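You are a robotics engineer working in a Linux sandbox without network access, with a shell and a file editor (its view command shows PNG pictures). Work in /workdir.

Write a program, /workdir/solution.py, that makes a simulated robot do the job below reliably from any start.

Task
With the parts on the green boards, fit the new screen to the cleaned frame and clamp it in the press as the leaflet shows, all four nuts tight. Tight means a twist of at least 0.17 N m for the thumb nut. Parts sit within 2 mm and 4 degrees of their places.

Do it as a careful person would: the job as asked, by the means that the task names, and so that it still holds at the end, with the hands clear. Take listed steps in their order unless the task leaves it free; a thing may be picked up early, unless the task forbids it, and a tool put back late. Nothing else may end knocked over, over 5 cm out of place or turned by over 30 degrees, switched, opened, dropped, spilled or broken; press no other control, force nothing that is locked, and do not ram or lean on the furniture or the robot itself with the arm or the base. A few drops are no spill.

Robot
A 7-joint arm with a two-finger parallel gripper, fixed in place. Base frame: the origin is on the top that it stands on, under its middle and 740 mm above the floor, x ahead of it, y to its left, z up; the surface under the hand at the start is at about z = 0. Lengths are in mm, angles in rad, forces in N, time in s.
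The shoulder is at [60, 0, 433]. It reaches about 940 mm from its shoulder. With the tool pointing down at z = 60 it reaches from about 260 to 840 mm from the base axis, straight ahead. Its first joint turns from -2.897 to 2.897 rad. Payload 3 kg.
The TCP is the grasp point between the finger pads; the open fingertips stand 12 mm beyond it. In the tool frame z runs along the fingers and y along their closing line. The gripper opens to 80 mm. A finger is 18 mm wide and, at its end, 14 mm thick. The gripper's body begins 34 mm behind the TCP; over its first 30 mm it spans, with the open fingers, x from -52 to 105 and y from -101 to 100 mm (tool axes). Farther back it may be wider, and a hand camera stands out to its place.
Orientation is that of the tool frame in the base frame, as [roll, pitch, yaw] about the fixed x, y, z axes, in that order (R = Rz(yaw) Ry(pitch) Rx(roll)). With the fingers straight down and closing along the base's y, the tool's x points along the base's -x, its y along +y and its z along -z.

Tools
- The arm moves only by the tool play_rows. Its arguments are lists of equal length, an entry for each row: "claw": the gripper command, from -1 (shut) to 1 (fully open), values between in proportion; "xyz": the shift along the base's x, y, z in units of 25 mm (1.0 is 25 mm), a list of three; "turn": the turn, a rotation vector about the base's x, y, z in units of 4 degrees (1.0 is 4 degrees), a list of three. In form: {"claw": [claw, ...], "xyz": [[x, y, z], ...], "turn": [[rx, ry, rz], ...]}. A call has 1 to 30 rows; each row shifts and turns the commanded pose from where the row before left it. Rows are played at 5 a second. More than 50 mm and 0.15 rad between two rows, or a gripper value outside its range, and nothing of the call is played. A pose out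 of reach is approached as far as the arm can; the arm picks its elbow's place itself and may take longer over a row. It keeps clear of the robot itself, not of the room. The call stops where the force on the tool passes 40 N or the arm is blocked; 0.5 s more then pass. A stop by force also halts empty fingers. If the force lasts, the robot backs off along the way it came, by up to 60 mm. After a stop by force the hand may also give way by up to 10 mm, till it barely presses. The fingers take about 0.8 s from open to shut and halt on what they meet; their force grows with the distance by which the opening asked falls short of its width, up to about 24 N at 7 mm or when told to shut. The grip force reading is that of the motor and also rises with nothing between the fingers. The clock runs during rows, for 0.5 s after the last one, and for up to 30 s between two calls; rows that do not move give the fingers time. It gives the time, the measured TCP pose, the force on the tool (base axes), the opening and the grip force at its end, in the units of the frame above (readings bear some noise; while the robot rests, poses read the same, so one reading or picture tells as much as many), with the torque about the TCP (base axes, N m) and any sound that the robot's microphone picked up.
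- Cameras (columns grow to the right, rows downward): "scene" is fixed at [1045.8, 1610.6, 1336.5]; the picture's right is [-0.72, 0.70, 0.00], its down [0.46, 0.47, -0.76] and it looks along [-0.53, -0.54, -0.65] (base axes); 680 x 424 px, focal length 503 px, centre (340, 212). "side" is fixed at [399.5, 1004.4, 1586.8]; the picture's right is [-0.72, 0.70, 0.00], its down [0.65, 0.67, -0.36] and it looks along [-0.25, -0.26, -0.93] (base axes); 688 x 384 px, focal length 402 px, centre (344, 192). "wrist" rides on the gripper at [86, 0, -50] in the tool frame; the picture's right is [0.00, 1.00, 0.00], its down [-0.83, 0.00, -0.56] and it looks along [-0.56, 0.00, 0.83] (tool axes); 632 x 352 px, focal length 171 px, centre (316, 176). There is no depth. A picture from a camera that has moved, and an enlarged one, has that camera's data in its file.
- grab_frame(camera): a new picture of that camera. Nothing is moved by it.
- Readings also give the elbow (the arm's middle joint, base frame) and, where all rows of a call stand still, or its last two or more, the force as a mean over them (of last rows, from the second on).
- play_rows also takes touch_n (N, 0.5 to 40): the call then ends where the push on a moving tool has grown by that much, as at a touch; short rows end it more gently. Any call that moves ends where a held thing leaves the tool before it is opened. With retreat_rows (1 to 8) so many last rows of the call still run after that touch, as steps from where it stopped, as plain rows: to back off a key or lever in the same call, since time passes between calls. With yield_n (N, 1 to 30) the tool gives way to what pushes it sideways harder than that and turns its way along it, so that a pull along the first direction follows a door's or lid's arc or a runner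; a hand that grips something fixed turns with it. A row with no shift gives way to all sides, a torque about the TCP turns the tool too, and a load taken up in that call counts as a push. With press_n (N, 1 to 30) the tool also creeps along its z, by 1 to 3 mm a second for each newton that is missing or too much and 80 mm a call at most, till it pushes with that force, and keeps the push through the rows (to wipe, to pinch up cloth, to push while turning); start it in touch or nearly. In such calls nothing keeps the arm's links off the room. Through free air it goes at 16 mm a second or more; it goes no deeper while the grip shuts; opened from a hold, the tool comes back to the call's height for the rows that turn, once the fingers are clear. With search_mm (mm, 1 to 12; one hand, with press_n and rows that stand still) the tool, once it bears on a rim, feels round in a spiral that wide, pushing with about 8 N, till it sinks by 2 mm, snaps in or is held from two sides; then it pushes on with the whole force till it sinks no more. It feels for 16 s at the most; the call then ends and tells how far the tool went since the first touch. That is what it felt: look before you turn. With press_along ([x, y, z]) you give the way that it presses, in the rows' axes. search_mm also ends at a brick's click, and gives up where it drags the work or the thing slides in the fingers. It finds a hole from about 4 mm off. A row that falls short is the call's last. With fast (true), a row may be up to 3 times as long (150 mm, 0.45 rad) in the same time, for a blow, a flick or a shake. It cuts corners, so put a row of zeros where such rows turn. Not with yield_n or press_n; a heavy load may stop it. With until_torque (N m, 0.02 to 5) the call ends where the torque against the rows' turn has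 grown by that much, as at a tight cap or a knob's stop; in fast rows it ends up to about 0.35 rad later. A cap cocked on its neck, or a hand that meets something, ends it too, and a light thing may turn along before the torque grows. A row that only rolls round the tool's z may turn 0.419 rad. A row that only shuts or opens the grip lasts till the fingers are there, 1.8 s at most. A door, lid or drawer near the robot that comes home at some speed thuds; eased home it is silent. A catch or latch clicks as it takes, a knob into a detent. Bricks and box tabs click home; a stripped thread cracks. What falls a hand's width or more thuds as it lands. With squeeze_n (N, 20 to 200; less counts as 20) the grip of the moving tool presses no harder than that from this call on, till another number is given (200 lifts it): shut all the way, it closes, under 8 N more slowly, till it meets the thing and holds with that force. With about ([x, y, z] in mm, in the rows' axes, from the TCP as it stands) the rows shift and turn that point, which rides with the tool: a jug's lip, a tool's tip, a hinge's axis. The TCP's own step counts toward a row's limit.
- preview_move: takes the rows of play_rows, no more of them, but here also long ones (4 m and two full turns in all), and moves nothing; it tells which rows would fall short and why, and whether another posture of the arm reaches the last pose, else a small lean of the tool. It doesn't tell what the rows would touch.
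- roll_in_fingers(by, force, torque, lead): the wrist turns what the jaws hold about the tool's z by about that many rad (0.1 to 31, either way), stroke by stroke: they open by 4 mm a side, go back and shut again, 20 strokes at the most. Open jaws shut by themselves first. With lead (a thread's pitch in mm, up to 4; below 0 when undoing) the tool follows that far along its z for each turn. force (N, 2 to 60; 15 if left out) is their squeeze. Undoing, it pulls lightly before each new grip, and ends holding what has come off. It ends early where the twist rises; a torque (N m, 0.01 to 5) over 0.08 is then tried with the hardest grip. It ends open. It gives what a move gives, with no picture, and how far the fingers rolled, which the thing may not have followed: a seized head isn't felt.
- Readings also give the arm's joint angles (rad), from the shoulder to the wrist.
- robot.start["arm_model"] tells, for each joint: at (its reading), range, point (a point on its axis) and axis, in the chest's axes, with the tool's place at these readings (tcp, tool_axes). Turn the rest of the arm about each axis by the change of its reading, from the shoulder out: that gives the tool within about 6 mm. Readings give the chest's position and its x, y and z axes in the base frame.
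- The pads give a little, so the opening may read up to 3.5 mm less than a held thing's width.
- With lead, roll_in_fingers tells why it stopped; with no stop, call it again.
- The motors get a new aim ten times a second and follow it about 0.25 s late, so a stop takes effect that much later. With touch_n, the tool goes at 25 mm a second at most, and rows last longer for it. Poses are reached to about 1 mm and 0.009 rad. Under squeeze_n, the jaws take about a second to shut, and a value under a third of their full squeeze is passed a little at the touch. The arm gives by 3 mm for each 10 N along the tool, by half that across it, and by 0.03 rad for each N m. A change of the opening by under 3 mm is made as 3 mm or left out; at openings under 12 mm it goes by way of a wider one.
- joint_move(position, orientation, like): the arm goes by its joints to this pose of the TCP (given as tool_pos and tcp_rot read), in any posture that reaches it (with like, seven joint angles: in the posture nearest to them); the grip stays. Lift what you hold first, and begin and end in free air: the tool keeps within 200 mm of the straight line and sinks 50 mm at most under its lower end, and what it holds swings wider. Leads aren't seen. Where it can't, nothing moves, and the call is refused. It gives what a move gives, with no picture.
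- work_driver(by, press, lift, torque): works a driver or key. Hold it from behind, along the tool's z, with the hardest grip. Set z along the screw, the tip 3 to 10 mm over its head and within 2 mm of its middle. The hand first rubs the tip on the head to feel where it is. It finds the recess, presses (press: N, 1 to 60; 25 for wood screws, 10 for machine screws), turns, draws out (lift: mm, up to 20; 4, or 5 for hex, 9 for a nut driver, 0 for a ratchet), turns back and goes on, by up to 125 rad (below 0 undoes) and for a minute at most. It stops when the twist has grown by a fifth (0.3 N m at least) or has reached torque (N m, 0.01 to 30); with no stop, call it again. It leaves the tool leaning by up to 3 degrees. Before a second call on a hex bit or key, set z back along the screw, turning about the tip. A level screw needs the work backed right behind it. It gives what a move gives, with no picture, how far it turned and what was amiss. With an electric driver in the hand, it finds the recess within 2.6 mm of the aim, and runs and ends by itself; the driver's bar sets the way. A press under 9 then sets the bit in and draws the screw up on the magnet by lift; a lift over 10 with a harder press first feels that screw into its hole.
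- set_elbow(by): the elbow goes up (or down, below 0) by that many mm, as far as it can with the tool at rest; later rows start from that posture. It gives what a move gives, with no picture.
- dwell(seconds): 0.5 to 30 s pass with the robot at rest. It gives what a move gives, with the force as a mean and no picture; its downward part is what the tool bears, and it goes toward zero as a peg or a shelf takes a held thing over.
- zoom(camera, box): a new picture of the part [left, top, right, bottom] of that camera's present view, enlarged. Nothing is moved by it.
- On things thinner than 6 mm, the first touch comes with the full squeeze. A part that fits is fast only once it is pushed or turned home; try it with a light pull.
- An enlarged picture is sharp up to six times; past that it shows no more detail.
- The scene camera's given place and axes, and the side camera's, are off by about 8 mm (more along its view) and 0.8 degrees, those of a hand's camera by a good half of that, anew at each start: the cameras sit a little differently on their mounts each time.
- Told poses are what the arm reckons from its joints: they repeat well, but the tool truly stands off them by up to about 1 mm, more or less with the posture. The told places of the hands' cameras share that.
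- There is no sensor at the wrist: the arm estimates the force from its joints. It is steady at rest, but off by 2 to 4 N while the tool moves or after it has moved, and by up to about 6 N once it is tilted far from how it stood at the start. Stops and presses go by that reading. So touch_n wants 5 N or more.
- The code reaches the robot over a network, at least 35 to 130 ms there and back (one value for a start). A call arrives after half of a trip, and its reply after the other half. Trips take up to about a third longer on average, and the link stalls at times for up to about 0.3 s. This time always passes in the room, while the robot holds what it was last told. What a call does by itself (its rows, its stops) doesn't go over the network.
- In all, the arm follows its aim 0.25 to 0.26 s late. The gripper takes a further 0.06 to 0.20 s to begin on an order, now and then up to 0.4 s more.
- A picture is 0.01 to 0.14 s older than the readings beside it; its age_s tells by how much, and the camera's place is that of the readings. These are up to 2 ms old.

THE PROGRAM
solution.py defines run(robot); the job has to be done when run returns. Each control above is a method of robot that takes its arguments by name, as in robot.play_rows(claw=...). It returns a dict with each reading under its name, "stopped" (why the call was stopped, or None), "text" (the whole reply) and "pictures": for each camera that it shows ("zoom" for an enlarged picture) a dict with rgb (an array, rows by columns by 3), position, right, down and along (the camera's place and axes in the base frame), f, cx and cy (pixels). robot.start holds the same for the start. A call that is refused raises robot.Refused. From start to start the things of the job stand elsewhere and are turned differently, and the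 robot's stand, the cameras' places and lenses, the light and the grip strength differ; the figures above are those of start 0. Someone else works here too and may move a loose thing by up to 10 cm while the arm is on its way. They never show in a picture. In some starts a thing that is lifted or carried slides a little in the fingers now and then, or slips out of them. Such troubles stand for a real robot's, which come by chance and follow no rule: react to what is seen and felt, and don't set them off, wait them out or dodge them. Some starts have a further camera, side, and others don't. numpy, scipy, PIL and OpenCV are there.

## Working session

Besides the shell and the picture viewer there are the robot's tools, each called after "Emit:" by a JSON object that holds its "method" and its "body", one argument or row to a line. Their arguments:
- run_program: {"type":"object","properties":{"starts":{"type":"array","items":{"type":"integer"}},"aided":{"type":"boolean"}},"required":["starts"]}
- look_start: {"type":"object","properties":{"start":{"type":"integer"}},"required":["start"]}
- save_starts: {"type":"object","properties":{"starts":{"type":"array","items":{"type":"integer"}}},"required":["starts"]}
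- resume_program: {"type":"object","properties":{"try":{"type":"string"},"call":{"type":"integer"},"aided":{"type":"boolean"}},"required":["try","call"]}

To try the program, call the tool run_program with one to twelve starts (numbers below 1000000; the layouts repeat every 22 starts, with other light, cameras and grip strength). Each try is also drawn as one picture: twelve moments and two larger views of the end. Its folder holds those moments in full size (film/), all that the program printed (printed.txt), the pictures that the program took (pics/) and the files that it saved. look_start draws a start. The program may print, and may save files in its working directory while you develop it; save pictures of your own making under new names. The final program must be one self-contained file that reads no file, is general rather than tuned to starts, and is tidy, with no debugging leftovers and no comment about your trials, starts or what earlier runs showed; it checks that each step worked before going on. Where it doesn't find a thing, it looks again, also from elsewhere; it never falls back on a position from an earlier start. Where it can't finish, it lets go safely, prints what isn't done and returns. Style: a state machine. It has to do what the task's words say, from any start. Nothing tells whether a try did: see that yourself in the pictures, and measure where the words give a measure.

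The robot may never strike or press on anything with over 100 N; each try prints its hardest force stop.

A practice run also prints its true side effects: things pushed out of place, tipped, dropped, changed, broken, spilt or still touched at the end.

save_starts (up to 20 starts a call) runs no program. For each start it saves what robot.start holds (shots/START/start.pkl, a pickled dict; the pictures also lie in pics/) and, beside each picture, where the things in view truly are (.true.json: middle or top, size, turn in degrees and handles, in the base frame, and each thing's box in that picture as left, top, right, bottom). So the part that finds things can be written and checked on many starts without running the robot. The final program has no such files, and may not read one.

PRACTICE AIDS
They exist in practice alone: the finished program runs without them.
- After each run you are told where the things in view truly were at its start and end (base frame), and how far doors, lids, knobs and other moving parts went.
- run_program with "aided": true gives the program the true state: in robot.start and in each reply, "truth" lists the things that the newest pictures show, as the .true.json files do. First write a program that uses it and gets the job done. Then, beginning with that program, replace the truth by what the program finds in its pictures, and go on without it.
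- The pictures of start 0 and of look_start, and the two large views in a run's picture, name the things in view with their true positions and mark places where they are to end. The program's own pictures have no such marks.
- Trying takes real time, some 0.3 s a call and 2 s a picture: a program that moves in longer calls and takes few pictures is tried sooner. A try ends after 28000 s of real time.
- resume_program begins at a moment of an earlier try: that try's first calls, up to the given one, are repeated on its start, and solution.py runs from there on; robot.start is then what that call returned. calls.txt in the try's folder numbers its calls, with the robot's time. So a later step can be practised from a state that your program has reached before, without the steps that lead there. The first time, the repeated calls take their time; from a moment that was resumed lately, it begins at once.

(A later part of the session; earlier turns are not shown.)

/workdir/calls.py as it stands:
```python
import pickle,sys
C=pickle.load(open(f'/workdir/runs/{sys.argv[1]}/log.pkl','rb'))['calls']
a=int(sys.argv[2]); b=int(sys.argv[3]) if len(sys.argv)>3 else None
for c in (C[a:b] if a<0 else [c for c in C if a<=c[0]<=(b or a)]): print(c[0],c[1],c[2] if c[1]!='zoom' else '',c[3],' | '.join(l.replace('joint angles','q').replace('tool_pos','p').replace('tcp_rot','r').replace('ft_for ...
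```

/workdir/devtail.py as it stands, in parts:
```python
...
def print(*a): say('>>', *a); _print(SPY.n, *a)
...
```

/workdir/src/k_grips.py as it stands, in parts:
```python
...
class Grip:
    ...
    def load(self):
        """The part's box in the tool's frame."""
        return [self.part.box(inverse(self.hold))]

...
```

```bash
cd /workdir && python3 calls.py 031_start11 219 243 | cut -c1-300; python3 - <<'EOF'
import pickle
st=pickle.load(open('/workdir/runs/031_start11/log.pkl','rb'))['start']; print(st['arm_model'])
EOF
```

```text
219 preview_move {} 10 every row is in reach
220 preview_move {} 15 every row is in reach
221 play_rows {} 6 t: 390.7 | p: [317.9, 101.9, 112.0] | r: [3.14, 0.0, -2.082] | F: [1.7, -1.5, -0.1] | opening: 15.0 | finger_force: 0.0 | q: [0.267, 0.302, 0.213, 2.997, 0.393, -0.162, -0.977]
222 zoom  0 
223 play_rows {} 4 t: 393.1 | p: [307.9, 213.6, 113.5] | r: [3.136, -0.002, -2.08] | F: [-0.7, -1.1, 0.1] | opening: 15.0 | finger_force: 0.0 | q: [0.799, 0.323, 0.058, 2.843, 0.595, -0.024, -0.803]
224 zoom  0 
225 play_rows {} 4 t: 394.9 | p: [206.7, 164.3, 112.3] | r: [-3.134, 0.004, -2.08] | F: [-0.7, -0.7, -0.9] | opening: 15.0 | finger_force: 0.0 | q: [0.099, 0.565, 0.925, 3.033, 1.077, -0.515, -1.138]
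226 set_elbow {'by': 200} 0 t: 395.8 | p: [206.7, 164.4, 112.2] | r: [-3.138, 0.0, -2.082] | F: [-0.9, -0.3, -0.6] | opening: 15.0 | finger_force: 0.0 | q: [0.103, 0.562, 0.923, 3.032, 1.084, -0.506, -1.141] | out of reach, approached as far as the arm can: row 1
227 zoom  0 
228 preview_move {} 12 every row is in reach
229 preview_move {} 15 would fall short: row 13, 14, 15 (row 13: joint 5, 6 at its end (1 is at the shoulder); short by 38.0 mm and 0.017 rad; another posture of the arm reaches the last pose)
230 preview_move {} 15 would fall short: row 13, 14, 15 (row 13: joint 6, 7 at its end (1 is at the shoulder); short by 10.0 mm and 0.017 rad; another posture of the arm reaches the last pose)
231 preview_move {} 15 would fall short: row 13, 14, 15 (row 13: joint 5, 6 at its end (1 is at the shoulder); short by 30.0 mm and 0.017 rad; another posture of the arm reaches the last pose)
232 preview_move {} 16 would fall short: row 14, 15, 16 (row 14: joint 6, 7 at its end (1 is at the shoulder); short by 95.0 mm and 0.017 rad; another posture of the arm reaches the last pose)
233 preview_move {} 16 would fall short: row 14, 15, 16 (row 14: joint 5, 6 at its end (1 is at the shoulder); short by 29.0 mm and 0.017 rad; another posture of the arm reaches the last pose)
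234 preview_move {} 17 would fall short: row 5, 6, 7, 8, 9, 10, 11, 12, 13, 14, 15, 16, 17 (row 5: joint 6, 7 at its end (1 is at the shoulder); short by 12.0 mm and 0.175 rad; another posture of the arm reaches the last pose)
235 preview_move {} 15 every row is in reach
236 play_rows {} 5 t: 404.2 | p: [269.9, 311.6, 112.4] | r: [3.138, 0.0, -2.081] | F: [-0.2, -0.5, -0.9] | opening: 15.0 | finger_force: 0.0 | q: [0.435, 0.709, 0.726, 2.297, 2.091, -0.517, -2.187]
237 set_elbow {'by': 200} 0 t: 405.2 | p: [270.0, 311.1, 112.4] | r: [3.138, 0.002, -2.081] | F: [-0.4, -1.0, 0.0] | opening: 15.0 | finger_force: 0.2 | q: [0.541, 0.661, 0.6, 2.267, 2.253, -0.457, -2.332] | out of reach, approached as far as the arm can: row 1
238 zoom  0 
239 play_rows {} 4 t: 407.6 | p: [381.4, 249.7, 113.1] | r: [3.14, 0.0, -2.081] | F: [-0.3, -1.9, 0.4] | opening: 15.0 | finger_force: 0.0 | q: [0.178, 0.747, 0.656, 2.147, 2.234, -0.552, -2.683]
240 set_elbow {'by': 200} 0 t: 408.7 | p: [381.4, 249.7, 113.1] | r: [3.14, 0.0, -2.081] | F: [0.4, -1.6, 0.0] | opening: 15.0 | finger_force: 0.0 | q: [0.271, 0.712, 0.541, 2.121, 2.384, -0.51, -2.813] | out of reach, approached as far as the arm can: row 1
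241 zoom  0 
242 play_rows {} 3 t: 410.3 | p: [370.0, 359.9, 112.3] | r: [-3.133, 0.012, -2.082] | F: [1.4, -2.8, -0.5] | opening: 15.0 | finger_force: 0.0 | q: [0.723, 0.796, 0.211, 1.791, 2.85, -0.574, -3.086]
243 zoom  0 
{'at': [0.7203, -0.11694, -0.95941, 2.63457, -0.17436, 0.58207, -0.08762], 'range': [[-2.86234, 2.86234], [-1.72788, 1.72788], [-2.86234, 2.86234], [0.10472, 3.03687], [-2.86234, 2.86234], [-0.57596, 3.12414], [-3.64774, 2.07694]], 'point': [[60.0, 0.0, 0.0], [60.0, 0.0, 0.0], [32.3, -24.3, 313.9], [112.2, -44.0, 319.4], [388.6, -83.2, 43.1], [388.6, -83.2, 43.1], [476.2, -91.1, -64.0]], 'axis': [[0.0, 0.0, 1.0], [-0.6596, 0.7516, 0.0], [-0.0876, -0.0769, 0.9932], [0.2326, 0.9679, 0.0955], [0.547, -0.049, -0.8357], [0.0896, 0.996, 0.0002], [-0.0008, 0.0003, -1.0]], 'slides': [False, False, False, False, False, False, False], 'tcp': [476.1, -91.0, -164.0], 'tool_axes': [[-1.0, 0.0022, 0.0008], [0.0022, 1.0, 0.0003], [-0.0008, 0.0003, -1.0]]}
```

```bash
cd /workdir && ./S 031_start9 0 640 | cut -c1-200 | head -150
```

```text
  43 L1   survey 15
  60 L1   press [530.4 184.2  12.5] 44.98014358905308
  67 L1   examine fingerprint reader [506.1  94.6  13.6] -> [505.5  94.9  14.4] tilt 0 belief 0.72 T[-0.5,,0.1,-0.4] t0 y0
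  67 L2   STEP 0 plate park
  67 L2   leads plate [0.74, 0.64, 0.59, 0.56, 0.54, 0.51, 0.44]
  74 L2   examine plate [660.9 375.7  24.2] -> [660.2 375.8  29.4] tilt 0 belief 0.71 T[-0.2,,0.2,,0.6] t1 y0
  74 L3   plan plate cost 0.0 w 22 gap 4 [-0.0  0.0 11.2] lean 0 0
  75 L3     spot [ 36.9 243.9 -12.5] tilt 0
  80 L3     pre [-0.1  0.1  0.5] belief 0.56 T[-0.1,,0.1,,0.5] t1 y0
  82 L4     at [-0.0  0.1 -0.1] [-1.3  0.1 -1.6]
  83 L4     shut 21.5 [0.0 0.1 0.1] [-1.3  0.2 -1.6]
  85 L4     STOP play_rows stopped in row 1: the held thing left the tool; the commanded pose is now the measured one
  85 L4   >> Trouble: the part has left the fingers
  85 L4     in state set_aside
 103 L5   around [659.2 375.6   0.0] 8
 103 L5   leads plate [1.08, 0.74, 0.71, 0.64, 0.6, 0.59, 0.56]
 110 L5   examine plate [661.2 377.6  24.2] -> [661.8 377.9  29.4] tilt 0 belief 0.69 T[0.2,0.1,0.6] t1 y0
 110 L6   plan plate cost 0.0 w 22 gap 4 [-0.0  0.0 11.2] lean 0 0
 111 L6     spot [ 35.0 243.9 -12.5] tilt 0
 115 L6     pre [-0.2  0.2  0.3] belief 0.54 T[,0.4,-0.1,,0.6] t1 y0
 120 L7     at [-0.1  0.1 -0.5] [-1.8 -0.7 -0.1]
 121 L7     shut 21.2 [-0.2  0.2 -0.4] [-2.0 -0.9 -0.1]
 125 L7   >> Trouble: something is in the way
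 125 L7     in state set_aside
 131 L7     down [-0.0  0.1  0.2] [-0.5 -1.6  2.9]
 150 L8   around [661.8 377.9  29.4] 8
 150 L8   STEP 0 fingerprint reader park
 158 L8   examine fingerprint reader [505.5  94.9  14.4] -> [505.1  95.2  14.6] tilt 0 belief 0.73 T[-0.1,-0.2,-0.6] t0 y0
 158 L9   plan fingerprint reader cost 0.7 w 11 gap 4 [ 0.0  2.0 11.7] lean 0 0
 159 L9     spot [ 24.9  99.9 -12.5] tilt 0
 163 L9     pre [ 0.4 -0.2 -0.0] belief 0.56 T[-0.6,-0.0,-0.6] t0 y0
 169 L10    gauge 0.05 lean 0 T[,0.9,-0.2,-0.6] t0 y0
 172 L10    pre [ 0.9 -0.1 -0.1] belief 0.57 T[-0.1,-0.0,-0.6] t0 y0
 181 L11    at [0.4 0.2 0.2] [-1.5 -0.1 -0.8]
 182 L11    shut 9.9 [0.4 0.2 0.2] [-1.5 -0.2 -0.8]
 188 L11    down [0.2 0.1 0.6] [-0.1 -0.3  4.2]
 191 L11  STEP 0 end stop 
 191 L11  leads end stop [1.33, 1.32, 0.67, 0.53, 0.53, 0.46, 0.41]
 199 L11  examine end stop [333.2  -7.3  10.7] -> [333.8  -7.1  14.1] tilt 0 belief 0.88 T[,0.2,,0.1,-0.1] t0 y0
 199 L12  plan end stop cost 0.0 w 16 gap 4 [ 0.0  0.0 13.5] lean 0 0
 200 L12    DRY ready end stop
 200 L12  STEP 1 end stop 
 200 L12  leads end stop [1.32, 0.67, 0.53, 0.53, 0.46, 0.41, 0.4]
 208 L12  examine end stop [619.2  86.5   8.5] -> [619.5  87.6   9.1] tilt 0 belief 0.86 T[-0.5,,0.4,-0.1] t0 y0
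 208 L13  plan end stop cost 0.4 w 50 gap 4 [ 0.0 -0.0 13.5] lean 0 0
 209 L13    DRY ready end stop
 209 L13  STEP 2 frame 
 209 L13  leads frame [0.72, 0.71, 0.67, 0.55, 0.47, 0.45, 0.43]
 216 L13  examine frame [567.8 473.9  12.9] -> [570.8 474.8  18.1] tilt 0 belief 0.85 T[,0.2,,0.2,-1.1] t0 y179
 216 L14  plan frame cost 0.2 w 60 gap 4 [-0.0  0.0 12.3] lean 0 0
 217 L14    DRY ready frame
 217 L14  STEP 3 fingerprint reader 
 224 L14  examine fingerprint reader [477.4 272.4   1.8] -> [477.0 272.3   2.7] tilt 0 belief 0.69 T[-0.0,-0.3,-0.7] t0 y0
 224 L15  plan fingerprint reader cost 1.5 w 11 gap 4 [-0.0 -0.0 11.7] lean 0 0
 225 L15    DRY ready fingerprint reader
 225 L15  STEP 4 earpiece 
 225 L15  leads earpiece [0.48, 0.32, 0.23, 0.22, 0.21, 0.19, 0.19]
 233 L15  examine earpiece [294.5  92.1  12.6] -> [293.5  92.5  15.9] tilt 0 belief 0.70 T[-0.5,,0.5,-0.9] t0 y0
 233 L16  plan earpiece cost 1.9 w 7 gap 4 [-0.0 -0.0 11.7] lean 0 0
 234 L16    DRY ready earpiece
 234 L16  STEP 5 selfie camera 
 234 L16  leads selfie camera [1.03, 0.48, 0.29, 0.28, 0.23, 0.21, 0.21]
 243 L16  examine selfie camera [328.9 127.7  14.2] -> [328.9 128.0  15.2] tilt 0 belief 0.55 T[,0.1,-0.0,-0.2] t0 y0
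 243 L17  plan selfie camera cost 1.7 w 9 gap 4 [-0.0 -2.0 11.6] lean 0 0
 244 L17    DRY ready selfie camera
 244 L17  STEP 6 screen 
 244 L17  leads screen [0.83, 0.72, 0.48, 0.46, 0.46, 0.41, 0.41]
 252 L17  examine screen [623.8 419.9  18.0] -> [626.9 420.3  13.7] tilt 0 belief 0.72 T[-0.9,-0.3,,0.3] t0 y179
 252 L18  plan screen cost 2.6 w 57 gap 4 [ 0.0  0.0 11.7] lean 0 0
 253 L18    DRY ready screen
 253 L18  STEP 7 pad 
 253 L18  leads pad [1.34, 0.45, 0.44, 0.35, 0.29, 0.21, 0.18]
 260 L18  examine pad [462.9  -4.3  12.2] -> [465.1  -5.0  16.6] tilt 0 belief 0.90 T[-0.1,,0.0,,0.4] t0 y0
 260 L19  plan pad cost 2.8 w 52 gap 4 [-10.0   0.0  10.7] lean 0 0
 261 L19    DRY ready pad
 261 L19  STEP 8 sleeve 
 261 L19  leads sleeve [1.09, 1.07, 1.05, 1.04, 0.96, 0.94, 0.94]
 268 L19  examine sleeve [472.3 330.6   9.9] -> [472.5 331.2   9.2] tilt 0 belief 0.60 T[-0.5,-0.2,-1.2] t0 y0
 268 L20  plan sleeve cost 0.0 w 14 gap 4 [-0.0 -0.0 12.0] lean 0 0
 269 L20    DRY ready sleeve
 269 L20  STEP 9 sleeve 
 269 L20  leads sleeve [1.07, 1.05, 1.04, 0.96, 0.94, 0.94, 0.92]
 276 L20  examine sleeve [598.3 530.7   9.9] -> [599.5 528.3  16.3] tilt 24 belief 0.13 T[-127.5,-197.3,,,-8.3] t0 y0
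 276 L21  leads sleeve [1.04, 0.96, 0.94, 0.92, 0.89, 0.88, 0.88]
 284 L21  examine sleeve [256.0 224.6   7.3] -> [256.1 224.6   8.5] tilt 0 belief 0.67 T[-0.1,,0.4,-0.5] t0 y0
 284 L22  plan sleeve cost 0.0 w 14 gap 4 [ 0.0  0.0 12.0] lean 0 0
 285 L22    DRY ready sleeve
 285 L22  STEP 10 sleeve 
 285 L22  leads sleeve [0.96, 0.94, 0.92, 0.89, 0.88, 0.88, 0.88]
 293 L22  examine sleeve [612.2 514.6  22.3] -> [603.0 524.7  15.7] tilt 25 belief 0.13 T[-131.0,-193.7,,,-7.7] t0 y0
 293 L23  leads sleeve [0.92, 0.89, 0.88, 0.88, 0.88, 0.87, 0.87]
 300 L23  examine sleeve [622.9 505.5  12.6] -> [624.6 501.4  19.3] tilt 90 belief 0.10 T[-152.6,-170.4,,-11.3] t0 y0
 312 L25  around [598.3 530.7   0.0] 6
 312 L25  leads sleeve [1.16, 1.01, 1.0, 0.89, 0.89, 0.88, 0.87]
 322 L25  examine sleeve [597.7 528.5  15.2] -> [600.7 523.8  17.6] tilt 90 belief 0.15 T[-128.7,-192.8,,,-9.6] t0 y0
 322 L26  leads sleeve [1.01, 1.0, 0.89, 0.89, 0.88, 0.87, 0.87]
 329 L26  examine sleeve [610.2 515.3  20.5] -> [601.6 524.0  18.5] tilt 90 belief 0.27 T[-129.6,-193.0,,-10.5] t0 y0
 336 L27  examine sleeve [601.6 524.0  18.5] -> [604.9 526.6  18.8] tilt 90 belief 0.18 T[-132.9,-195.6,,-10.8] t0 y0
 336 L28  leads sleeve [1.0, 0.89, 0.89, 0.88, 0.87, 0.87, 0.86]
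 343 L28  examine sleeve [624.3 501.6  14.4] -> [613.7 490.6  22.8] tilt 90 belief 0.18 T[-141.7,-159.6,,-14.8] t0 y0
 356 L30  around [612.2 514.6   0.0] 6
 356 L30  leads sleeve [1.15, 1.07, 1.01, 0.95, 0.89, 0.89, 0.88]
 364 L30  examine sleeve [598.0 529.0  12.6] -> [596.7 527.8  17.3] tilt 90 belief 0.18 T[-124.7,-196.8,,,-9.3] t0 y0
 364 L31  leads sleeve [1.07, 1.01, 0.95, 0.89, 0.89, 0.88, 0.87]
 371 L31  examine sleeve [622.9 503.0  20.5] -> [624.2 504.1  27.0] tilt 90 belief 0.11 T[-152.2,-173.1,,-19.0] t0 y0
 371 L32  leads sleeve [1.01, 0.95, 0.89, 0.89, 0.88, 0.87, 0.87]
 378 L32  examine sleeve [611.5 516.1  17.9] -> [601.5 523.9  18.6] tilt 90 belief 0.23 T[-129.5,-192.9,,-10.6] t0 y0
 385 L33  examine sleeve [601.5 523.9  18.6] -> [603.4 526.3  15.9] tilt 90 belief 0.16 T[-131.4,-195.3,,,-7.9] t0 y0
 417 L35  survey 16
 417 L35  leads sleeve [0.95, 0.91, 0.89, 0.89, 0.88, 0.87, 0.87]
 424 L35  examine sleeve [574.2 505.7  11.7] -> [571.2 502.8  20.2] tilt 90 belief 0.20 T[,-99.2,-171.8,,-12.2] t0 y0
 424 L36  leads sleeve [0.91, 0.89, 0.89, 0.88, 0.87, 0.87, 0.87]
 431 L36  examine sleeve [599.0 528.0  16.1] -> [596.8 530.6  15.3] tilt 90 belief 0.17 T[-124.8,-199.6,,,-7.3] t0 y0
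 431 L37  leads sleeve [0.89, 0.89, 0.88, 0.87, 0.87, 0.87, 0.86]
 438 L37  examine sleeve [ 384.7 -145.8    7.3] -> [ 384.7 -146.1    8.3] tilt 90 belief 0.47 T[,0.3,,0.1,-1.3] t90 y0
 446 L38  examine sleeve [ 384.7 -146.1    8.3] -> [ 385.0 -145.8    7.6] tilt 90 belief 0.47 T[,0.0,-0.2,-0.6] t90 y0
 446 L39  plan sleeve cost 12.1 w 14 gap 4 [-11.3   0.0   6.8] lean 22 49
 447 L39    spot [ -2.5 183.9 -12.5] tilt 18
 452 L39    pre [-0.0  0.3 -0.1] belief 0.36 T[,0.1,-0.5,-0.6] t90 y0
 456 L40    at [ 0.1 -0.4 -0.0] [-2.1  0.1 -1.4]
 457 L40    shut 12.8 [ 0.1 -0.4 -0.0] [-2.2  0.1 -1.4]
 460 L40    STOP play_rows stopped in row 24: the held thing left the tool; the commanded pose is now the measured one
 460 L40    SOUND heard: thud
 460 L40  >> Trouble: the part has left the fingers
 460 L40    in state set_aside
 482 L41  around [398.4 313.5   0.0] 9
 482 L41  leads sleeve [1.08, 0.89, 0.88, 0.87, 0.87, 0.87, 0.86]
 490 L41  examine sleeve [521.1 326.6   7.3] -> [521.0 327.2   7.4] tilt 90 belief 0.55 T[,0.0,-0.2,-0.4] t90 y0
 490 L42  plan sleeve cost 23.9 w 14 gap 4 [-10.2  -0.0   0.0] lean 0 0
 491 L42    spot [  9.9 183.9 -12.5] tilt 90
 495 L42    pre [-0.5 -0.5  0.2] belief 0.33 T[,0.5,,0.2,-0.4] t90 y0
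 499 L43    at [0.2 0.2 0.1] [-0.9 -0.6 -0.2]
 500 L43    shut 11.9 [0.2 0.2 0.0] [-0.8 -0.6 -0.2]
 507 L43    down [0.3 0.2 0.6] [-1.1  0.0  0.2]
 517 L43  examine sleeve [407.4 321.3   7.0] -> [407.5 321.4   7.4] tilt 90 belief 0.45 T[,0.5,-0.4,-0.4] t90 y0
 524 L44  examine sleeve [407.5 321.4   7.4] -> [407.7 321.2   7.4] tilt 90 belief 0.46 T[,0.3,-0.2,-0.4] t90 y0
 524 L45  plan sleeve cost 7.4 w 14 gap 4 [-9.7 -0.0  6.9] lean 45 27
 525 L45    spot [ 69.9 207.9 -12.5] tilt 18
 529 L45    pre [-0.4  0.5 -0.1] belief 0.34 T[,0.7,-0.8,-0.4] t90 y0
 534 L46    at [ 0.8 -0.2  0.3] [-2.2  0.2 -0.2]
 535 L46    shut 12.2 [ 0.7 -0.2  0.3] [-2.7 -0.7 -0.6]
 540 L46    down [-0.5 -0.1  0.3] [-2.4 -0.6  5.1]
 550 L46  examine sleeve [432.9 380.6   9.7] -> [430.8 378.9   8.2] tilt 0 belief 0.46 T[,0.2,,0.1,-0.2] t180 y0
 557 L47  examine sleeve [430.8 378.9   8.2] -> [430.9 378.7   8.6] tilt 0 belief 0.53 T[,0.1,,0.3,-0.6] t180 y0
 557 L48  plan sleeve cost 0.0 w 14 gap 4 [ 0.0 -0.0 12.0] lean 0 0
 558 L48    DRY ready sleeve
 558 L48  STEP 11 sleeve 
 558 L48  leads sleeve [0.89, 0.88, 0.87, 0.87, 0.87, 0.86, 0.86]
 565 L48  examine sleeve [602.2 478.0  12.6] -> [612.9 490.0  21.7] tilt 90 belief 0.16 T[-138.9,-160.0,,-13.7] t0 y0
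 565 L49  leads sleeve [0.88, 0.87, 0.87, 0.87, 0.86, 0.86, 0.86]
```

```bash
cd /workdir && ./S 031_start6 60 330 | cut -c1-200 | head -120
```

```text
  62 L1   press [600.0 254.8  12.7] 44.690737386462864
  62 L1   STEP 0 plate park
  62 L1   leads plate [0.9, 0.62, 0.58, 0.57, 0.48, 0.43, 0.31]
  69 L1   examine plate [754.2 465.9  28.2] -> [756.1 465.1  29.0] tilt 0 belief 0.67 T[-0.1,-0.1,,1.0] t1 y0
  69 L2   plan plate cost 3.3 w 22 gap 4 [-1.1  0.8 11.5] lean 26 26
  70 L2     spot [ 56.8 248.2 -12.7] tilt 0
  74 L2     pre [-0.5 -0.1  0.1] belief 0.53 T[0.3,0.0,1.0] t1 y0
  79 L3     at [-0.2 -0.6 -0.1] [-0.2  2.2  0.5]
  80 L3     shut 21.4 [-0.2 -0.5  0.0] [-0.3  2.1  0.4]
  85 L3   >> Trouble: something is in the way
  85 L3     in state set_aside
  91 L3     down [ 0.3 -0.0  0.4] [-1.9 -2.7  6.2]
 104 L4   around [756.1 465.1  29.0] 4
 104 L4   STEP 0 end stop 
 104 L4   leads end stop [1.31, 1.29, 0.59, 0.58, 0.39, 0.36, 0.36]
 111 L4   examine end stop [647.5 143.9   8.5] -> [648.2 142.7   8.3] tilt 0 belief 0.81 T[,0.8,-0.7,,0.7] t0 y0
 111 L5   plan end stop cost 0.0 w 16 gap 4 [ 0.0  0.0 13.5] lean 0 0
 112 L5     DRY ready end stop
 112 L5   STEP 1 end stop 
 112 L5   leads end stop [1.29, 0.59, 0.58, 0.39, 0.36, 0.36, 0.36]
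 120 L5   examine end stop [531.0 -73.6   8.5] -> [530.0 -73.9   8.0] tilt 0 belief 0.73 T[-0.0,-0.1,,1.0] t0 y0
 120 L6   plan end stop cost 0.1 w 50 gap 4 [-0.0  0.0 13.5] lean 0 0
 121 L6     DRY ready end stop
 121 L6   STEP 2 frame 
 121 L6   leads frame [0.65, 0.62, 0.46, 0.44, 0.44, 0.43, 0.43]
 129 L6   examine frame [656.1 547.1  16.9] -> [656.2 547.9  17.3] tilt 0 belief 0.93 T[,0.8,-0.9,-0.3] t0 y-179
 129 L7   plan frame cost 1.9 w 60 gap 4 [-11.7   0.0  11.2] lean 8 8
 130 L7     DRY ready frame
 130 L7   STEP 3 fingerprint reader 
 130 L7   leads fingerprint reader [0.81, 0.38, 0.36, 0.35, 0.32, 0.19, 0.19]
 137 L7   examine fingerprint reader [353.9 234.0   3.0] -> [354.2 234.0   1.7] tilt 0 belief 0.70 T[-0.2,,0.0,,0.3] t0 y0
 137 L8   plan fingerprint reader cost 1.9 w 11 gap 4 [-0.0 -0.0 11.7] lean 0 0
 138 L8     DRY ready fingerprint reader
 138 L8   STEP 4 earpiece 
 138 L8   leads earpiece [0.67, 0.42, 0.27, 0.25, 0.24, 0.22, 0.2]
 145 L8   examine earpiece [363.9 163.9  12.5] -> [364.1 163.4  15.1] tilt 0 belief 0.81 T[-0.1,-0.4,-0.1] t0 y0
 145 L9   plan earpiece cost 1.9 w 7 gap 4 [-0.0 -0.0 11.7] lean 0 0
 146 L9     DRY ready earpiece
 146 L9   STEP 5 selfie camera 
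 146 L9   leads selfie camera [1.33, 0.54, 0.32, 0.26, 0.25, 0.24, 0.24]
 153 L9   examine selfie camera [399.9 199.1  17.5] -> [399.4 198.7  14.7] tilt 0 belief 0.54 T[-0.4,,0.3,,0.3] t0 y0
 153 L10  plan selfie camera cost 1.7 w 9 gap 4 [-0.0 -2.0 11.6] lean 0 0
 154 L10    DRY ready selfie camera
 154 L10  STEP 6 screen 
 154 L10  leads screen [0.88, 0.41, 0.4, 0.4, 0.39, 0.36, 0.35]
 161 L10  examine screen [714.1 487.1  18.0] -> [713.5 495.3  13.8] tilt 0 belief 0.77 T[,0.5,-1.3,,0.2] t0 y-179
 161 L11  plan screen cost 7.5 w 57 gap 2 [-33.9   0.0  11.6] lean 8 8
 162 L11    DRY ready screen
 162 L11  STEP 7 pad 
 162 L11  leads pad [1.35, 0.44, 0.41, 0.27, 0.27]
 169 L11  examine pad [534.2  65.9  16.2] -> [535.2  66.2  16.0] tilt 0 belief 1.05 T[-0.2,-0.2,,1.0] t0 y0
 169 L12  plan pad cost 0.2 w 52 gap 4 [ 0.0 -0.0 10.7] lean 0 0
 170 L12    DRY ready pad
 170 L12  STEP 8 sleeve 
 170 L12  leads sleeve [1.23, 1.15, 1.11, 0.86, 0.81, 0.8, 0.79]
 177 L12  examine sleeve [601.3  85.1   9.1] -> [601.2  84.1   8.3] tilt 0 belief 0.68 T[,0.8,-0.1,-0.3] t0 y0
 177 L13  plan sleeve cost 0.0 w 14 gap 4 [-0.0  0.0 12.0] lean 0 0
 178 L13    DRY ready sleeve
 178 L13  STEP 9 sleeve 
 178 L13  leads sleeve [1.15, 1.11, 0.86, 0.81, 0.8, 0.79, 0.78]
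 185 L13  examine sleeve [434.9 252.8   9.1] -> [434.8 251.9   7.4] tilt 0 belief 0.71 T[0.2,0.1,0.6] t0 y0
 185 L14  plan sleeve cost 0.0 w 14 gap 4 [-0.0 -0.0 12.0] lean 0 0
 186 L14    DRY ready sleeve
 186 L14  STEP 10 sleeve 
 186 L14  leads sleeve [1.11, 0.86, 0.81, 0.8, 0.79, 0.78, 0.77]
 193 L14  examine sleeve [433.1 353.9   9.1] -> [432.9 353.4   8.0] tilt 0 belief 0.67 T[,0.1,-0.4,,0.0] t0 y0
 193 L15  plan sleeve cost 0.0 w 14 gap 4 [ 0.0 -0.0 12.0] lean 0 0
 194 L15    DRY ready sleeve
 194 L15  STEP 11 sleeve 
 194 L15  leads sleeve [0.86, 0.81, 0.8, 0.79, 0.78, 0.77, 0.76]
 201 L15  examine sleeve [635.5 498.0  21.4] -> [634.5 498.8  27.0] tilt 90 belief 0.17 T[-201.5,-145.8,,-19.0] t0 y0
 201 L16  leads sleeve [0.81, 0.8, 0.79, 0.78, 0.77, 0.76, 0.76]
 210 L16  examine sleeve [284.0  99.5  14.4] -> [282.9  96.7   6.8] tilt 90 belief 0.50 T[0.1,0.3,0.2] t90 y0
 210 L17  plan sleeve cost 33.2 w 14 gap 4 [-10.2  -0.0   0.0] lean 0 0
 211 L17    spot [  7.1 200.2 -12.7] tilt 90
 216 L17    pre [-0.1 -0.4  0.1] belief 0.41 T[0.2,0.7,0.2] t90 y0
 218 L18    at [-0.1  0.1 -0.1] [-0.2 -0.8  2.0]
 219 L18    shut 11.8 [-0.1  0.2 -0.1] [-0.2 -0.8  1.8]
 226 L18    down [ 0.3  0.2 -0.6] [-0.4 -0.4  4.3]
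 236 L18  examine sleeve [464.3 402.1   6.9] -> [464.7 402.4   6.0] tilt 90 belief 0.53 T[-0.7,,0.6,,1.0] t90 y0
 236 L19  plan sleeve cost 8.8 w 14 gap 4 [-10.5   0.0   8.7] lean 22 49
 237 L19    spot [ 55.1 188.2 -12.7] tilt 18
 242 L19    pre [-2.1  0.8  0.0] belief 0.32 T[,1.4,-0.2,,1.0] t90 y0
 247 L20    at [ 0.4  0.5 -0.1] [-0.7 -1.5  0.6]
 248 L20    shut 11.8 [ 0.2 -0.1  0.2] [-0.6 -1.8  0.6]
 251 L20    STOP play_rows stopped in row 6: the held thing left the tool; the commanded pose is now the measured one
 251 L20  >> Trouble: the part has left the fingers
 251 L20    in state set_aside
 273 L21  around [476.5 410.3   0.0] 9
 273 L21  leads sleeve [0.94, 0.8, 0.79, 0.79, 0.79, 0.79, 0.78]
 281 L21  examine sleeve [414.9 377.7   8.2] -> [413.7 379.5   6.3] tilt 90 belief 0.52 T[,0.3,-0.5,,0.7] t90 y0
 281 L22  plan sleeve cost 12.8 w 14 gap 4 [-13.3   0.0   4.1] lean 45 27
 282 L22    spot [ 22.6 200.2 -12.7] tilt 18
 286 L22    pre [-0.1  0.4 -0.5] belief 0.53 T[,0.4,-0.9,,0.7] t90 y0
 288 L23    at [0.5 0.3 0.1] [ 2.0 -3.0  2.5]
 289 L23    shut 11.8 [0.5 0.3 0.1] [ 1.6 -2.0  2.6]
 297 L23    down [ 0.4 -0.1  0.1] [-0.5 -1.4  3.1]
 307 L23  examine sleeve [475.3 413.0   9.7] -> [477.5 412.0   7.5] tilt 0 belief 0.71 T[0.5,0.0,0.5] t0 y0
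 307 L24  plan sleeve cost 0.0 w 14 gap 4 [ 0.0 -0.0 12.0] lean 0 0
 308 L24    DRY ready sleeve
 308 L24  STEP 12 plate 
 315 L24  examine plate [338.3 429.4  15.0] -> [338.6 429.8  15.1] tilt 0 belief 0.81 T[,0.4,-0.8,,0.9] t0 y0
 315 L25  plan plate cost 0.0 w 22 gap 4 [-0.0 -0.0 11.2] lean 0 0
 316 L25    DRY ready plate
 316 L25  STEP 13 thumb nut 
 316 L25  leads thumb nut [1.49, 1.41, 1.37, 1.35, 1.35, 1.34, 1.33]
 323 L25  examine thumb nut [544.5 364.3   8.2] -> [543.7 364.2   7.0] tilt 0 belief 0.39 T[,0.3,-0.2,,1.0] t0 y0
 330 L26  examine thumb nut [543.7 364.2   7.0] -> [544.2 364.3   7.3] tilt 0 belief 0.55 T[-0.2,-0.3,,0.7] t0 y0
 330 L27  plan thumb nut cost 0.0 w 24.5 gap 4 [-0.0 -0.0 10.5] lean 0 0
```

```bash
cd /workdir && python3 calls.py 031_start6 80 91 | cut -c1-330; python3 calls.py 031_start9 121 131 | cut -c1-330; echo; ./S 031_start18 60 80; ./S 031_start10 0 10;  ./S 031_start10 150 200; ./S 031_start7 100 200
```

```text
80 play_rows {} 1 t: 141.5 | p: [755.1, 464.3, 40.6] | r: [3.138, 0.45, -2.917] | F: [-0.3, 2.1, 0.4] | mean force: [-0.29, 2.17, 0.42] | opening: 21.4 | finger_force: 41.6 | q: [0.717, 1.527, -0.248, 0.73, 0.061, 0.489, 0.482]
81 play_rows {} 3 t: 142.9 | p: [754.8, 463.9, 64.8] | r: [3.136, 0.449, -2.916] | F: [-0.7, -0.3, -2.8] | opening: 21.4 | finger_force: 41.9 | q: [0.733, 1.422, -0.243, 0.867, 0.063, 0.459, 0.468]
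82 play_rows {} 2 t: 144.0 | p: [754.4, 465.1, 122.8] | r: [3.138, 0.447, -2.916] | F: [-0.6, 0.6, -2.3] | opening: 21.4 | finger_force: 42.5 | q: [0.756, 1.248, -0.243, 1.042, 0.058, 0.459, 0.45]
83 play_rows {} 20 t: 148.6 | p: [466.4, 469.8, 122.7] | r: [-3.138, 0.457, -1.428] | F: [0.4, -0.7, -0.4] | opening: 21.4 | finger_force: 42.0 | q: [0.206, 0.824, 0.585, 2.077, -0.063, 0.12, -1.068]
84 set_elbow {'by': 200} 0 t: 150.5 | p: [466.6, 469.5, 122.2] | r: [-3.138, 0.455, -1.428] | F: [-0.5, -0.5, -0.1] | opening: 21.4 | finger_force: 42.1 | q: [0.641, 0.703, 0.236, 2.002, 0.908, 0.258, -1.775] | out of reach, approached as far as the arm can: row 1
85 play_rows {'touch_n': 8} 18 t: 154.7 | p: [467.1, 469.3, 35.2] | r: [-3.138, 0.455, -1.428] | F: [0.8, 0.0, 0.1] | opening: 21.4 | finger_force: 42.3 | q: [0.588, 0.944, 0.304, 1.864, 0.953, 0.155, -1.906]
86 play_rows {} 3 t: 155.9 | p: [466.4, 469.1, 55.8] | r: [-3.138, 0.455, -1.428] | F: [0.0, -0.1, -1.7] | opening: 21.4 | finger_force: 41.4 | q: [0.597, 0.885, 0.291, 1.902, 0.941, 0.176, -1.874]
87 play_rows {} 2 t: 158.9 | p: [465.9, 469.5, 121.7] | r: [3.14, 0.454, -1.423] | F: [0.5, -0.3, -0.2] | opening: 21.4 | finger_force: 41.5 | q: [0.632, 0.705, 0.244, 2.004, 0.883, 0.26, -1.759]
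88 play_rows {} 20 t: 163.5 | p: [339.7, 429.4, 122.3] | r: [3.14, 0.459, 0.136] | F: [-0.7, -1.0, 0.0] | opening: 21.4 | finger_force: 42.0 | q: [0.686, 0.62, 0.223, 2.063, 0.244, 0.827, -2.583]
89 play_rows {'touch_n': 8} 18 t: 167.7 | p: [340.4, 429.6, 36.3] | r: [3.14, 0.447, 0.15] | F: [-0.9, -0.9, 1.4] | opening: 21.4 | finger_force: 42.1 | q: [0.716, 0.833, 0.197, 1.972, 0.225, 0.7, -2.616]
90 play_rows {'touch_n': 6.0} 12 t: 170.9 | p: [339.7, 429.7, 27.1] | r: [-3.135, 0.454, 0.154] | F: [-1.2, -2.0, 2.4] | opening: 21.1 | finger_force: 41.7 | q: [0.707, 0.859, 0.204, 1.96, 0.225, 0.689, -2.625] | stopped in row 12: the force on the tool changed by as much as was asked; the commanded pose now lies on the row's li
91 play_rows {'touch_n': 6.0} 4 t: 172.5 | p: [339.8, 429.6, 27.0] | r: [3.141, 0.454, 0.141] | F: [-1.9, -2.7, 6.2] | opening: 21.1 | finger_force: 41.9 | q: [0.709, 0.859, 0.202, 1.958, 0.225, 0.691, -2.615] | stopped in row 4: the force on the tool changed by as much as was asked; the commanded pose now lies on the row's line
121 play_rows {} 1 t: 195.8 | p: [661.6, 377.8, 41.0] | r: [-3.138, 0.003, -0.511] | F: [-2.0, -0.9, -0.1] | mean force: [-1.96, -0.83, -0.04] | opening: 21.2 | finger_force: 30.4 | q: [0.351, 1.14, 0.26, 1.351, -0.363, 0.696, -1.885]
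122 play_rows {} 3 t: 196.9 | p: [661.7, 377.9, 65.7] | r: [-3.138, 0.005, -0.511] | F: [-2.0, 0.1, -3.2] | opening: 21.2 | finger_force: 31.3 | q: [0.34, 1.082, 0.272, 1.391, -0.36, 0.716, -1.885]
123 play_rows {} 1 t: 198.0 | p: [661.8, 378.0, 86.3] | r: [-3.138, 0.005, -0.511] | F: [-0.7, -0.6, -2.7] | opening: 21.2 | finger_force: 31.3 | q: [0.332, 1.037, 0.283, 1.421, -0.356, 0.735, -1.885]
124 play_rows {} 18 t: 202.2 | p: [383.0, 380.8, 88.0] | r: [3.138, -0.005, -2.719] | F: [-0.6, 0.8, -2.7] | opening: 21.2 | finger_force: 31.1 | q: [1.023, 0.593, -0.112, 2.316, 0.278, 0.246, 0.237]
125 play_rows {'touch_n': 8} 11 t: 204.9 | p: [382.8, 382.5, 35.4] | r: [-3.138, -0.004, -2.726] | F: [-0.9, 0.1, -2.1] | opening: 21.2 | finger_force: 31.1 | q: [0.993, 0.747, -0.073, 2.241, 0.293, 0.166, 0.236]
126 play_rows {} 3 t: 206.1 | p: [382.7, 383.1, 56.4] | r: [-3.138, -0.002, -2.724] | F: [-0.7, 0.1, -3.6] | opening: 21.2 | finger_force: 30.7 | q: [1.011, 0.686, -0.091, 2.271, 0.284, 0.197, 0.244]
127 play_rows {} 1 t: 208.8 | p: [382.7, 382.7, 86.7] | r: [-3.136, -0.002, -2.726] | F: [-0.4, -0.1, -2.0] | opening: 21.2 | finger_force: 30.8 | q: [1.035, 0.6, -0.12, 2.309, 0.269, 0.248, 0.26]
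128 play_rows {} 5 t: 210.3 | p: [416.7, 517.7, 86.2] | r: [-3.139, 0.005, -2.726] | F: [-1.2, 0.1, -0.9] | opening: 21.2 | finger_force: 31.1 | q: [1.121, 0.815, -0.147, 1.838, 0.215, 0.501, 0.415]
129 play_rows {'touch_n': 8} 10 t: 212.9 | p: [417.1, 517.2, 36.3] | r: [3.134, 0.0, -2.717] | F: [-1.1, 0.4, -0.1] | opening: 21.2 | finger_force: 31.0 | q: [1.107, 0.937, -0.131, 1.77, 0.258, 0.447, 0.372]
130 play_rows {'touch_n': 6.0} 12 t: 216.2 | p: [417.3, 517.8, 26.9] | r: [-3.142, -0.002, -2.726] | F: [-1.3, 0.1, 0.1] | opening: 21.2 | finger_force: 31.0 | q: [1.108, 0.965, -0.133, 1.747, 0.257, 0.449, 0.384] | stopped in row 12: the force on the tool changed by as much as was asked; the commanded pose now lies on the row's
131 play_rows {'touch_n': 6.0} 4 t: 217.8 | p: [416.9, 517.4, 26.8] | r: [-3.142, 0.0, -2.725] | F: [-0.5, -1.6, 2.9] | opening: 21.2 | finger_force: 30.9 | q: [1.11, 0.963, -0.133, 1.751, 0.257, 0.445, 0.384] | stopped in row 4: the force on the tool changed by as much as was asked; the commanded pose now lies on the row's line

  63 L1   press [565.0 218.4  12.4] 44.845633989916955
  63 L1   STEP 0 plate park
  63 L1   leads plate [0.71, 0.58, 0.5, 0.47, 0.44, 0.41, 0.37]
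  70 L1   examine plate [761.3 460.3  24.2] -> [761.4 460.0  26.6] tilt 8 belief 0.55 T[0.6,2.0,0.4] t8 y0
  70 L2   >> Trouble: there is no way to take hold of the plate
  70 L2     in state plan_aside
  77 L2   examine plate [761.4 460.0  26.6] -> [761.1 460.3  26.0] tilt 8 belief 0.54 T[0.9,1.7,1.0] t8 y0
  77 L3   >> Trouble: there is no way to take hold of the plate
  77 L3     in state plan_aside
   7 L0   >> Trouble: it found no way there; nothing moved
   7 L0     in state map_bench
 150 L8   examine earpiece [142.7 369.5  12.5] -> [142.8 372.8   8.1] tilt 89 belief 0.13 T[,-0.8,-49.8,,,6.9] t0 y-62
 150 L9   leads earpiece [0.29, 0.22, 0.19, 0.18, 0.18, 0.17, 0.16]
 158 L9   examine earpiece [145.1 322.8  12.5] -> [142.1 323.2  15.5] tilt 0 belief 0.81 T[-0.1,-0.2,-0.5] t0 y0
 158 L10  plan earpiece cost 0.4 w 13 gap 4 [ 2.0  0.0 11.7] lean 0 0
 159 L10    cannot visit
 159 L10  plan earpiece cost 4.3 w 13 gap 4 [ 1.6  0.0 11.5] lean 8 8
 160 L10    spot [-95.0 217.5 -12.4] tilt 0
 164 L10    pre [-0.0  0.0  0.0] belief 0.27 T[-0.1,-0.2,-0.5] t0 y0
 169 L11    gauge 5.21 lean 0 T[-0.1,-0.2,-0.5] t0 y0
 171 L11  >> Trouble: the earpiece isn't felt where it was seen
 171 L11    in state pick
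 180 L11  examine earpiece [142.1 323.2  15.5] -> [141.9 323.1  15.2] tilt 0 belief 0.75 T[,0.1,-0.1,-0.2] t0 y0
 180 L12  plan earpiece cost 3.4 w 13 gap 4 [ 2.0  0.0 11.7] lean 0 0
 181 L12    cannot visit
 181 L12  plan earpiece cost 5.5 w 14.402112466548598 gap 2 [-0.0 -0.0 11.7] lean 0 0
 182 L12    spot [-95.0 217.5 -12.4] tilt 0
 186 L12    pre [0.1 0.1 0.0] belief 0.51 T[-0.0,-0.2,-0.2] t0 y0
 192 L13    gauge -0.22 lean 0 T[,0.1,-0.1,-0.2] t0 y0
 195 L13    pre [-0.2  0.2  0.0] belief 0.49 T[,0.3,-0.3,,0.0] t0 y0
 198 L14    at [0.5 0.2 0.1] [ 0.2  0.5 -0.6]
 199 L14    shut 13.5 [0.5 0.2 0.2] [-1.2  0.3 -0.8]
 106 L4   around [690.8 383.1  28.3] 7
 106 L4   STEP 0 end stop 
 106 L4   leads end stop [1.21, 0.92, 0.51, 0.51, 0.44, 0.42, 0.4]
 119 L4   examine end stop [555.9 -82.3   8.5] -> [554.8 -81.7   8.3] tilt 0 belief 0.62 T[,0.2,-1.3,,0.7] t0 y0
 119 L5   plan end stop cost 1.3 w 16 gap 4 [ 0.0  4.0 13.5] lean 0 0
 120 L5     DRY ready end stop
 120 L5   STEP 1 end stop 
 120 L5   leads end stop [0.92, 0.51, 0.51, 0.44, 0.42, 0.4, 0.39]
 127 L5   examine end stop [511.7 172.9   8.5] -> [515.7 176.4   7.5] tilt 90 belief 0.57 T[,0.3,-1.4,,0.5] t90 y-59
 127 L6   plan end stop cost 18.4 w 50 gap 4 [-13.0   0.0   3.7] lean 0 40
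 128 L6     spot [-113.0  243.6  -12.2] tilt 50
 132 L6     pre [ 0.0  0.1 -1.3] belief 0.04 T[,36.3,-22.5,,,0.5] t90 y-66
 132 L7   >> Trouble: the end stop isn't where it was
 132 L7     in state pick
 142 L7   examine end stop [515.7 176.4   7.5] -> [533.7 161.6  13.1] tilt 27 belief 0.15 T[18.3,-7.6,-5.1] t90 y-4
 160 L9   around [515.7 176.4   0.0] 9
 160 L9   leads end stop [1.06, 0.56, 0.51, 0.51, 0.44, 0.44, 0.42]
 167 L9   examine end stop [548.5 151.2   8.5] -> [551.6 155.3   7.7] tilt 90 belief 0.61 T[,0.4,-1.3,,0.3] t90 y8
 167 L10  plan end stop cost 20.8 w 50 gap 4 [-9.0  0.0  6.9] lean 8 33
 168 L10    spot [-112.8  243.6  -12.2] tilt 50
 171 L10    pre [ 0.9  0.4 -0.2] belief 0.46 T[-0.5,-1.7,,0.3] t90 y2
 174 L11    at [-0.3  0.0  0.2] [ 0.5 -0.4  0.1]
 175 L11    shut 49.4 [0.1 0.3 0.4] [ 1.3 -0.2  0.6]
 182 L11    down [ 0.2 -0.0  0.6] [-0.2 -0.8  0.8]
 192 L11  examine end stop [312.9 382.8   7.0] -> [312.4 382.7   7.2] tilt 50 belief 0.72 T[,0.6,-0.7,-0.2] t50 y0
 192 L12  plan end stop cost 2.6 w 50 gap 4 [-1.2  0.0 12.7] lean 42 7
 193 L12    DRY ready end stop
 193 L12  STEP 2 frame 
 193 L12  leads frame [0.66, 0.62, 0.6, 0.56, 0.55, 0.53, 0.46]
 200 L12  examine frame [663.5 551.4  12.9] -> [660.8 550.9  18.9] tilt 0 belief 0.67 T[,2.2,-0.9,-1.9] t0 y-179
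 200 L13  plan frame cost 2.8 w 60 gap 4 [ 7.2  0.0 11.0] lean 16 16
```

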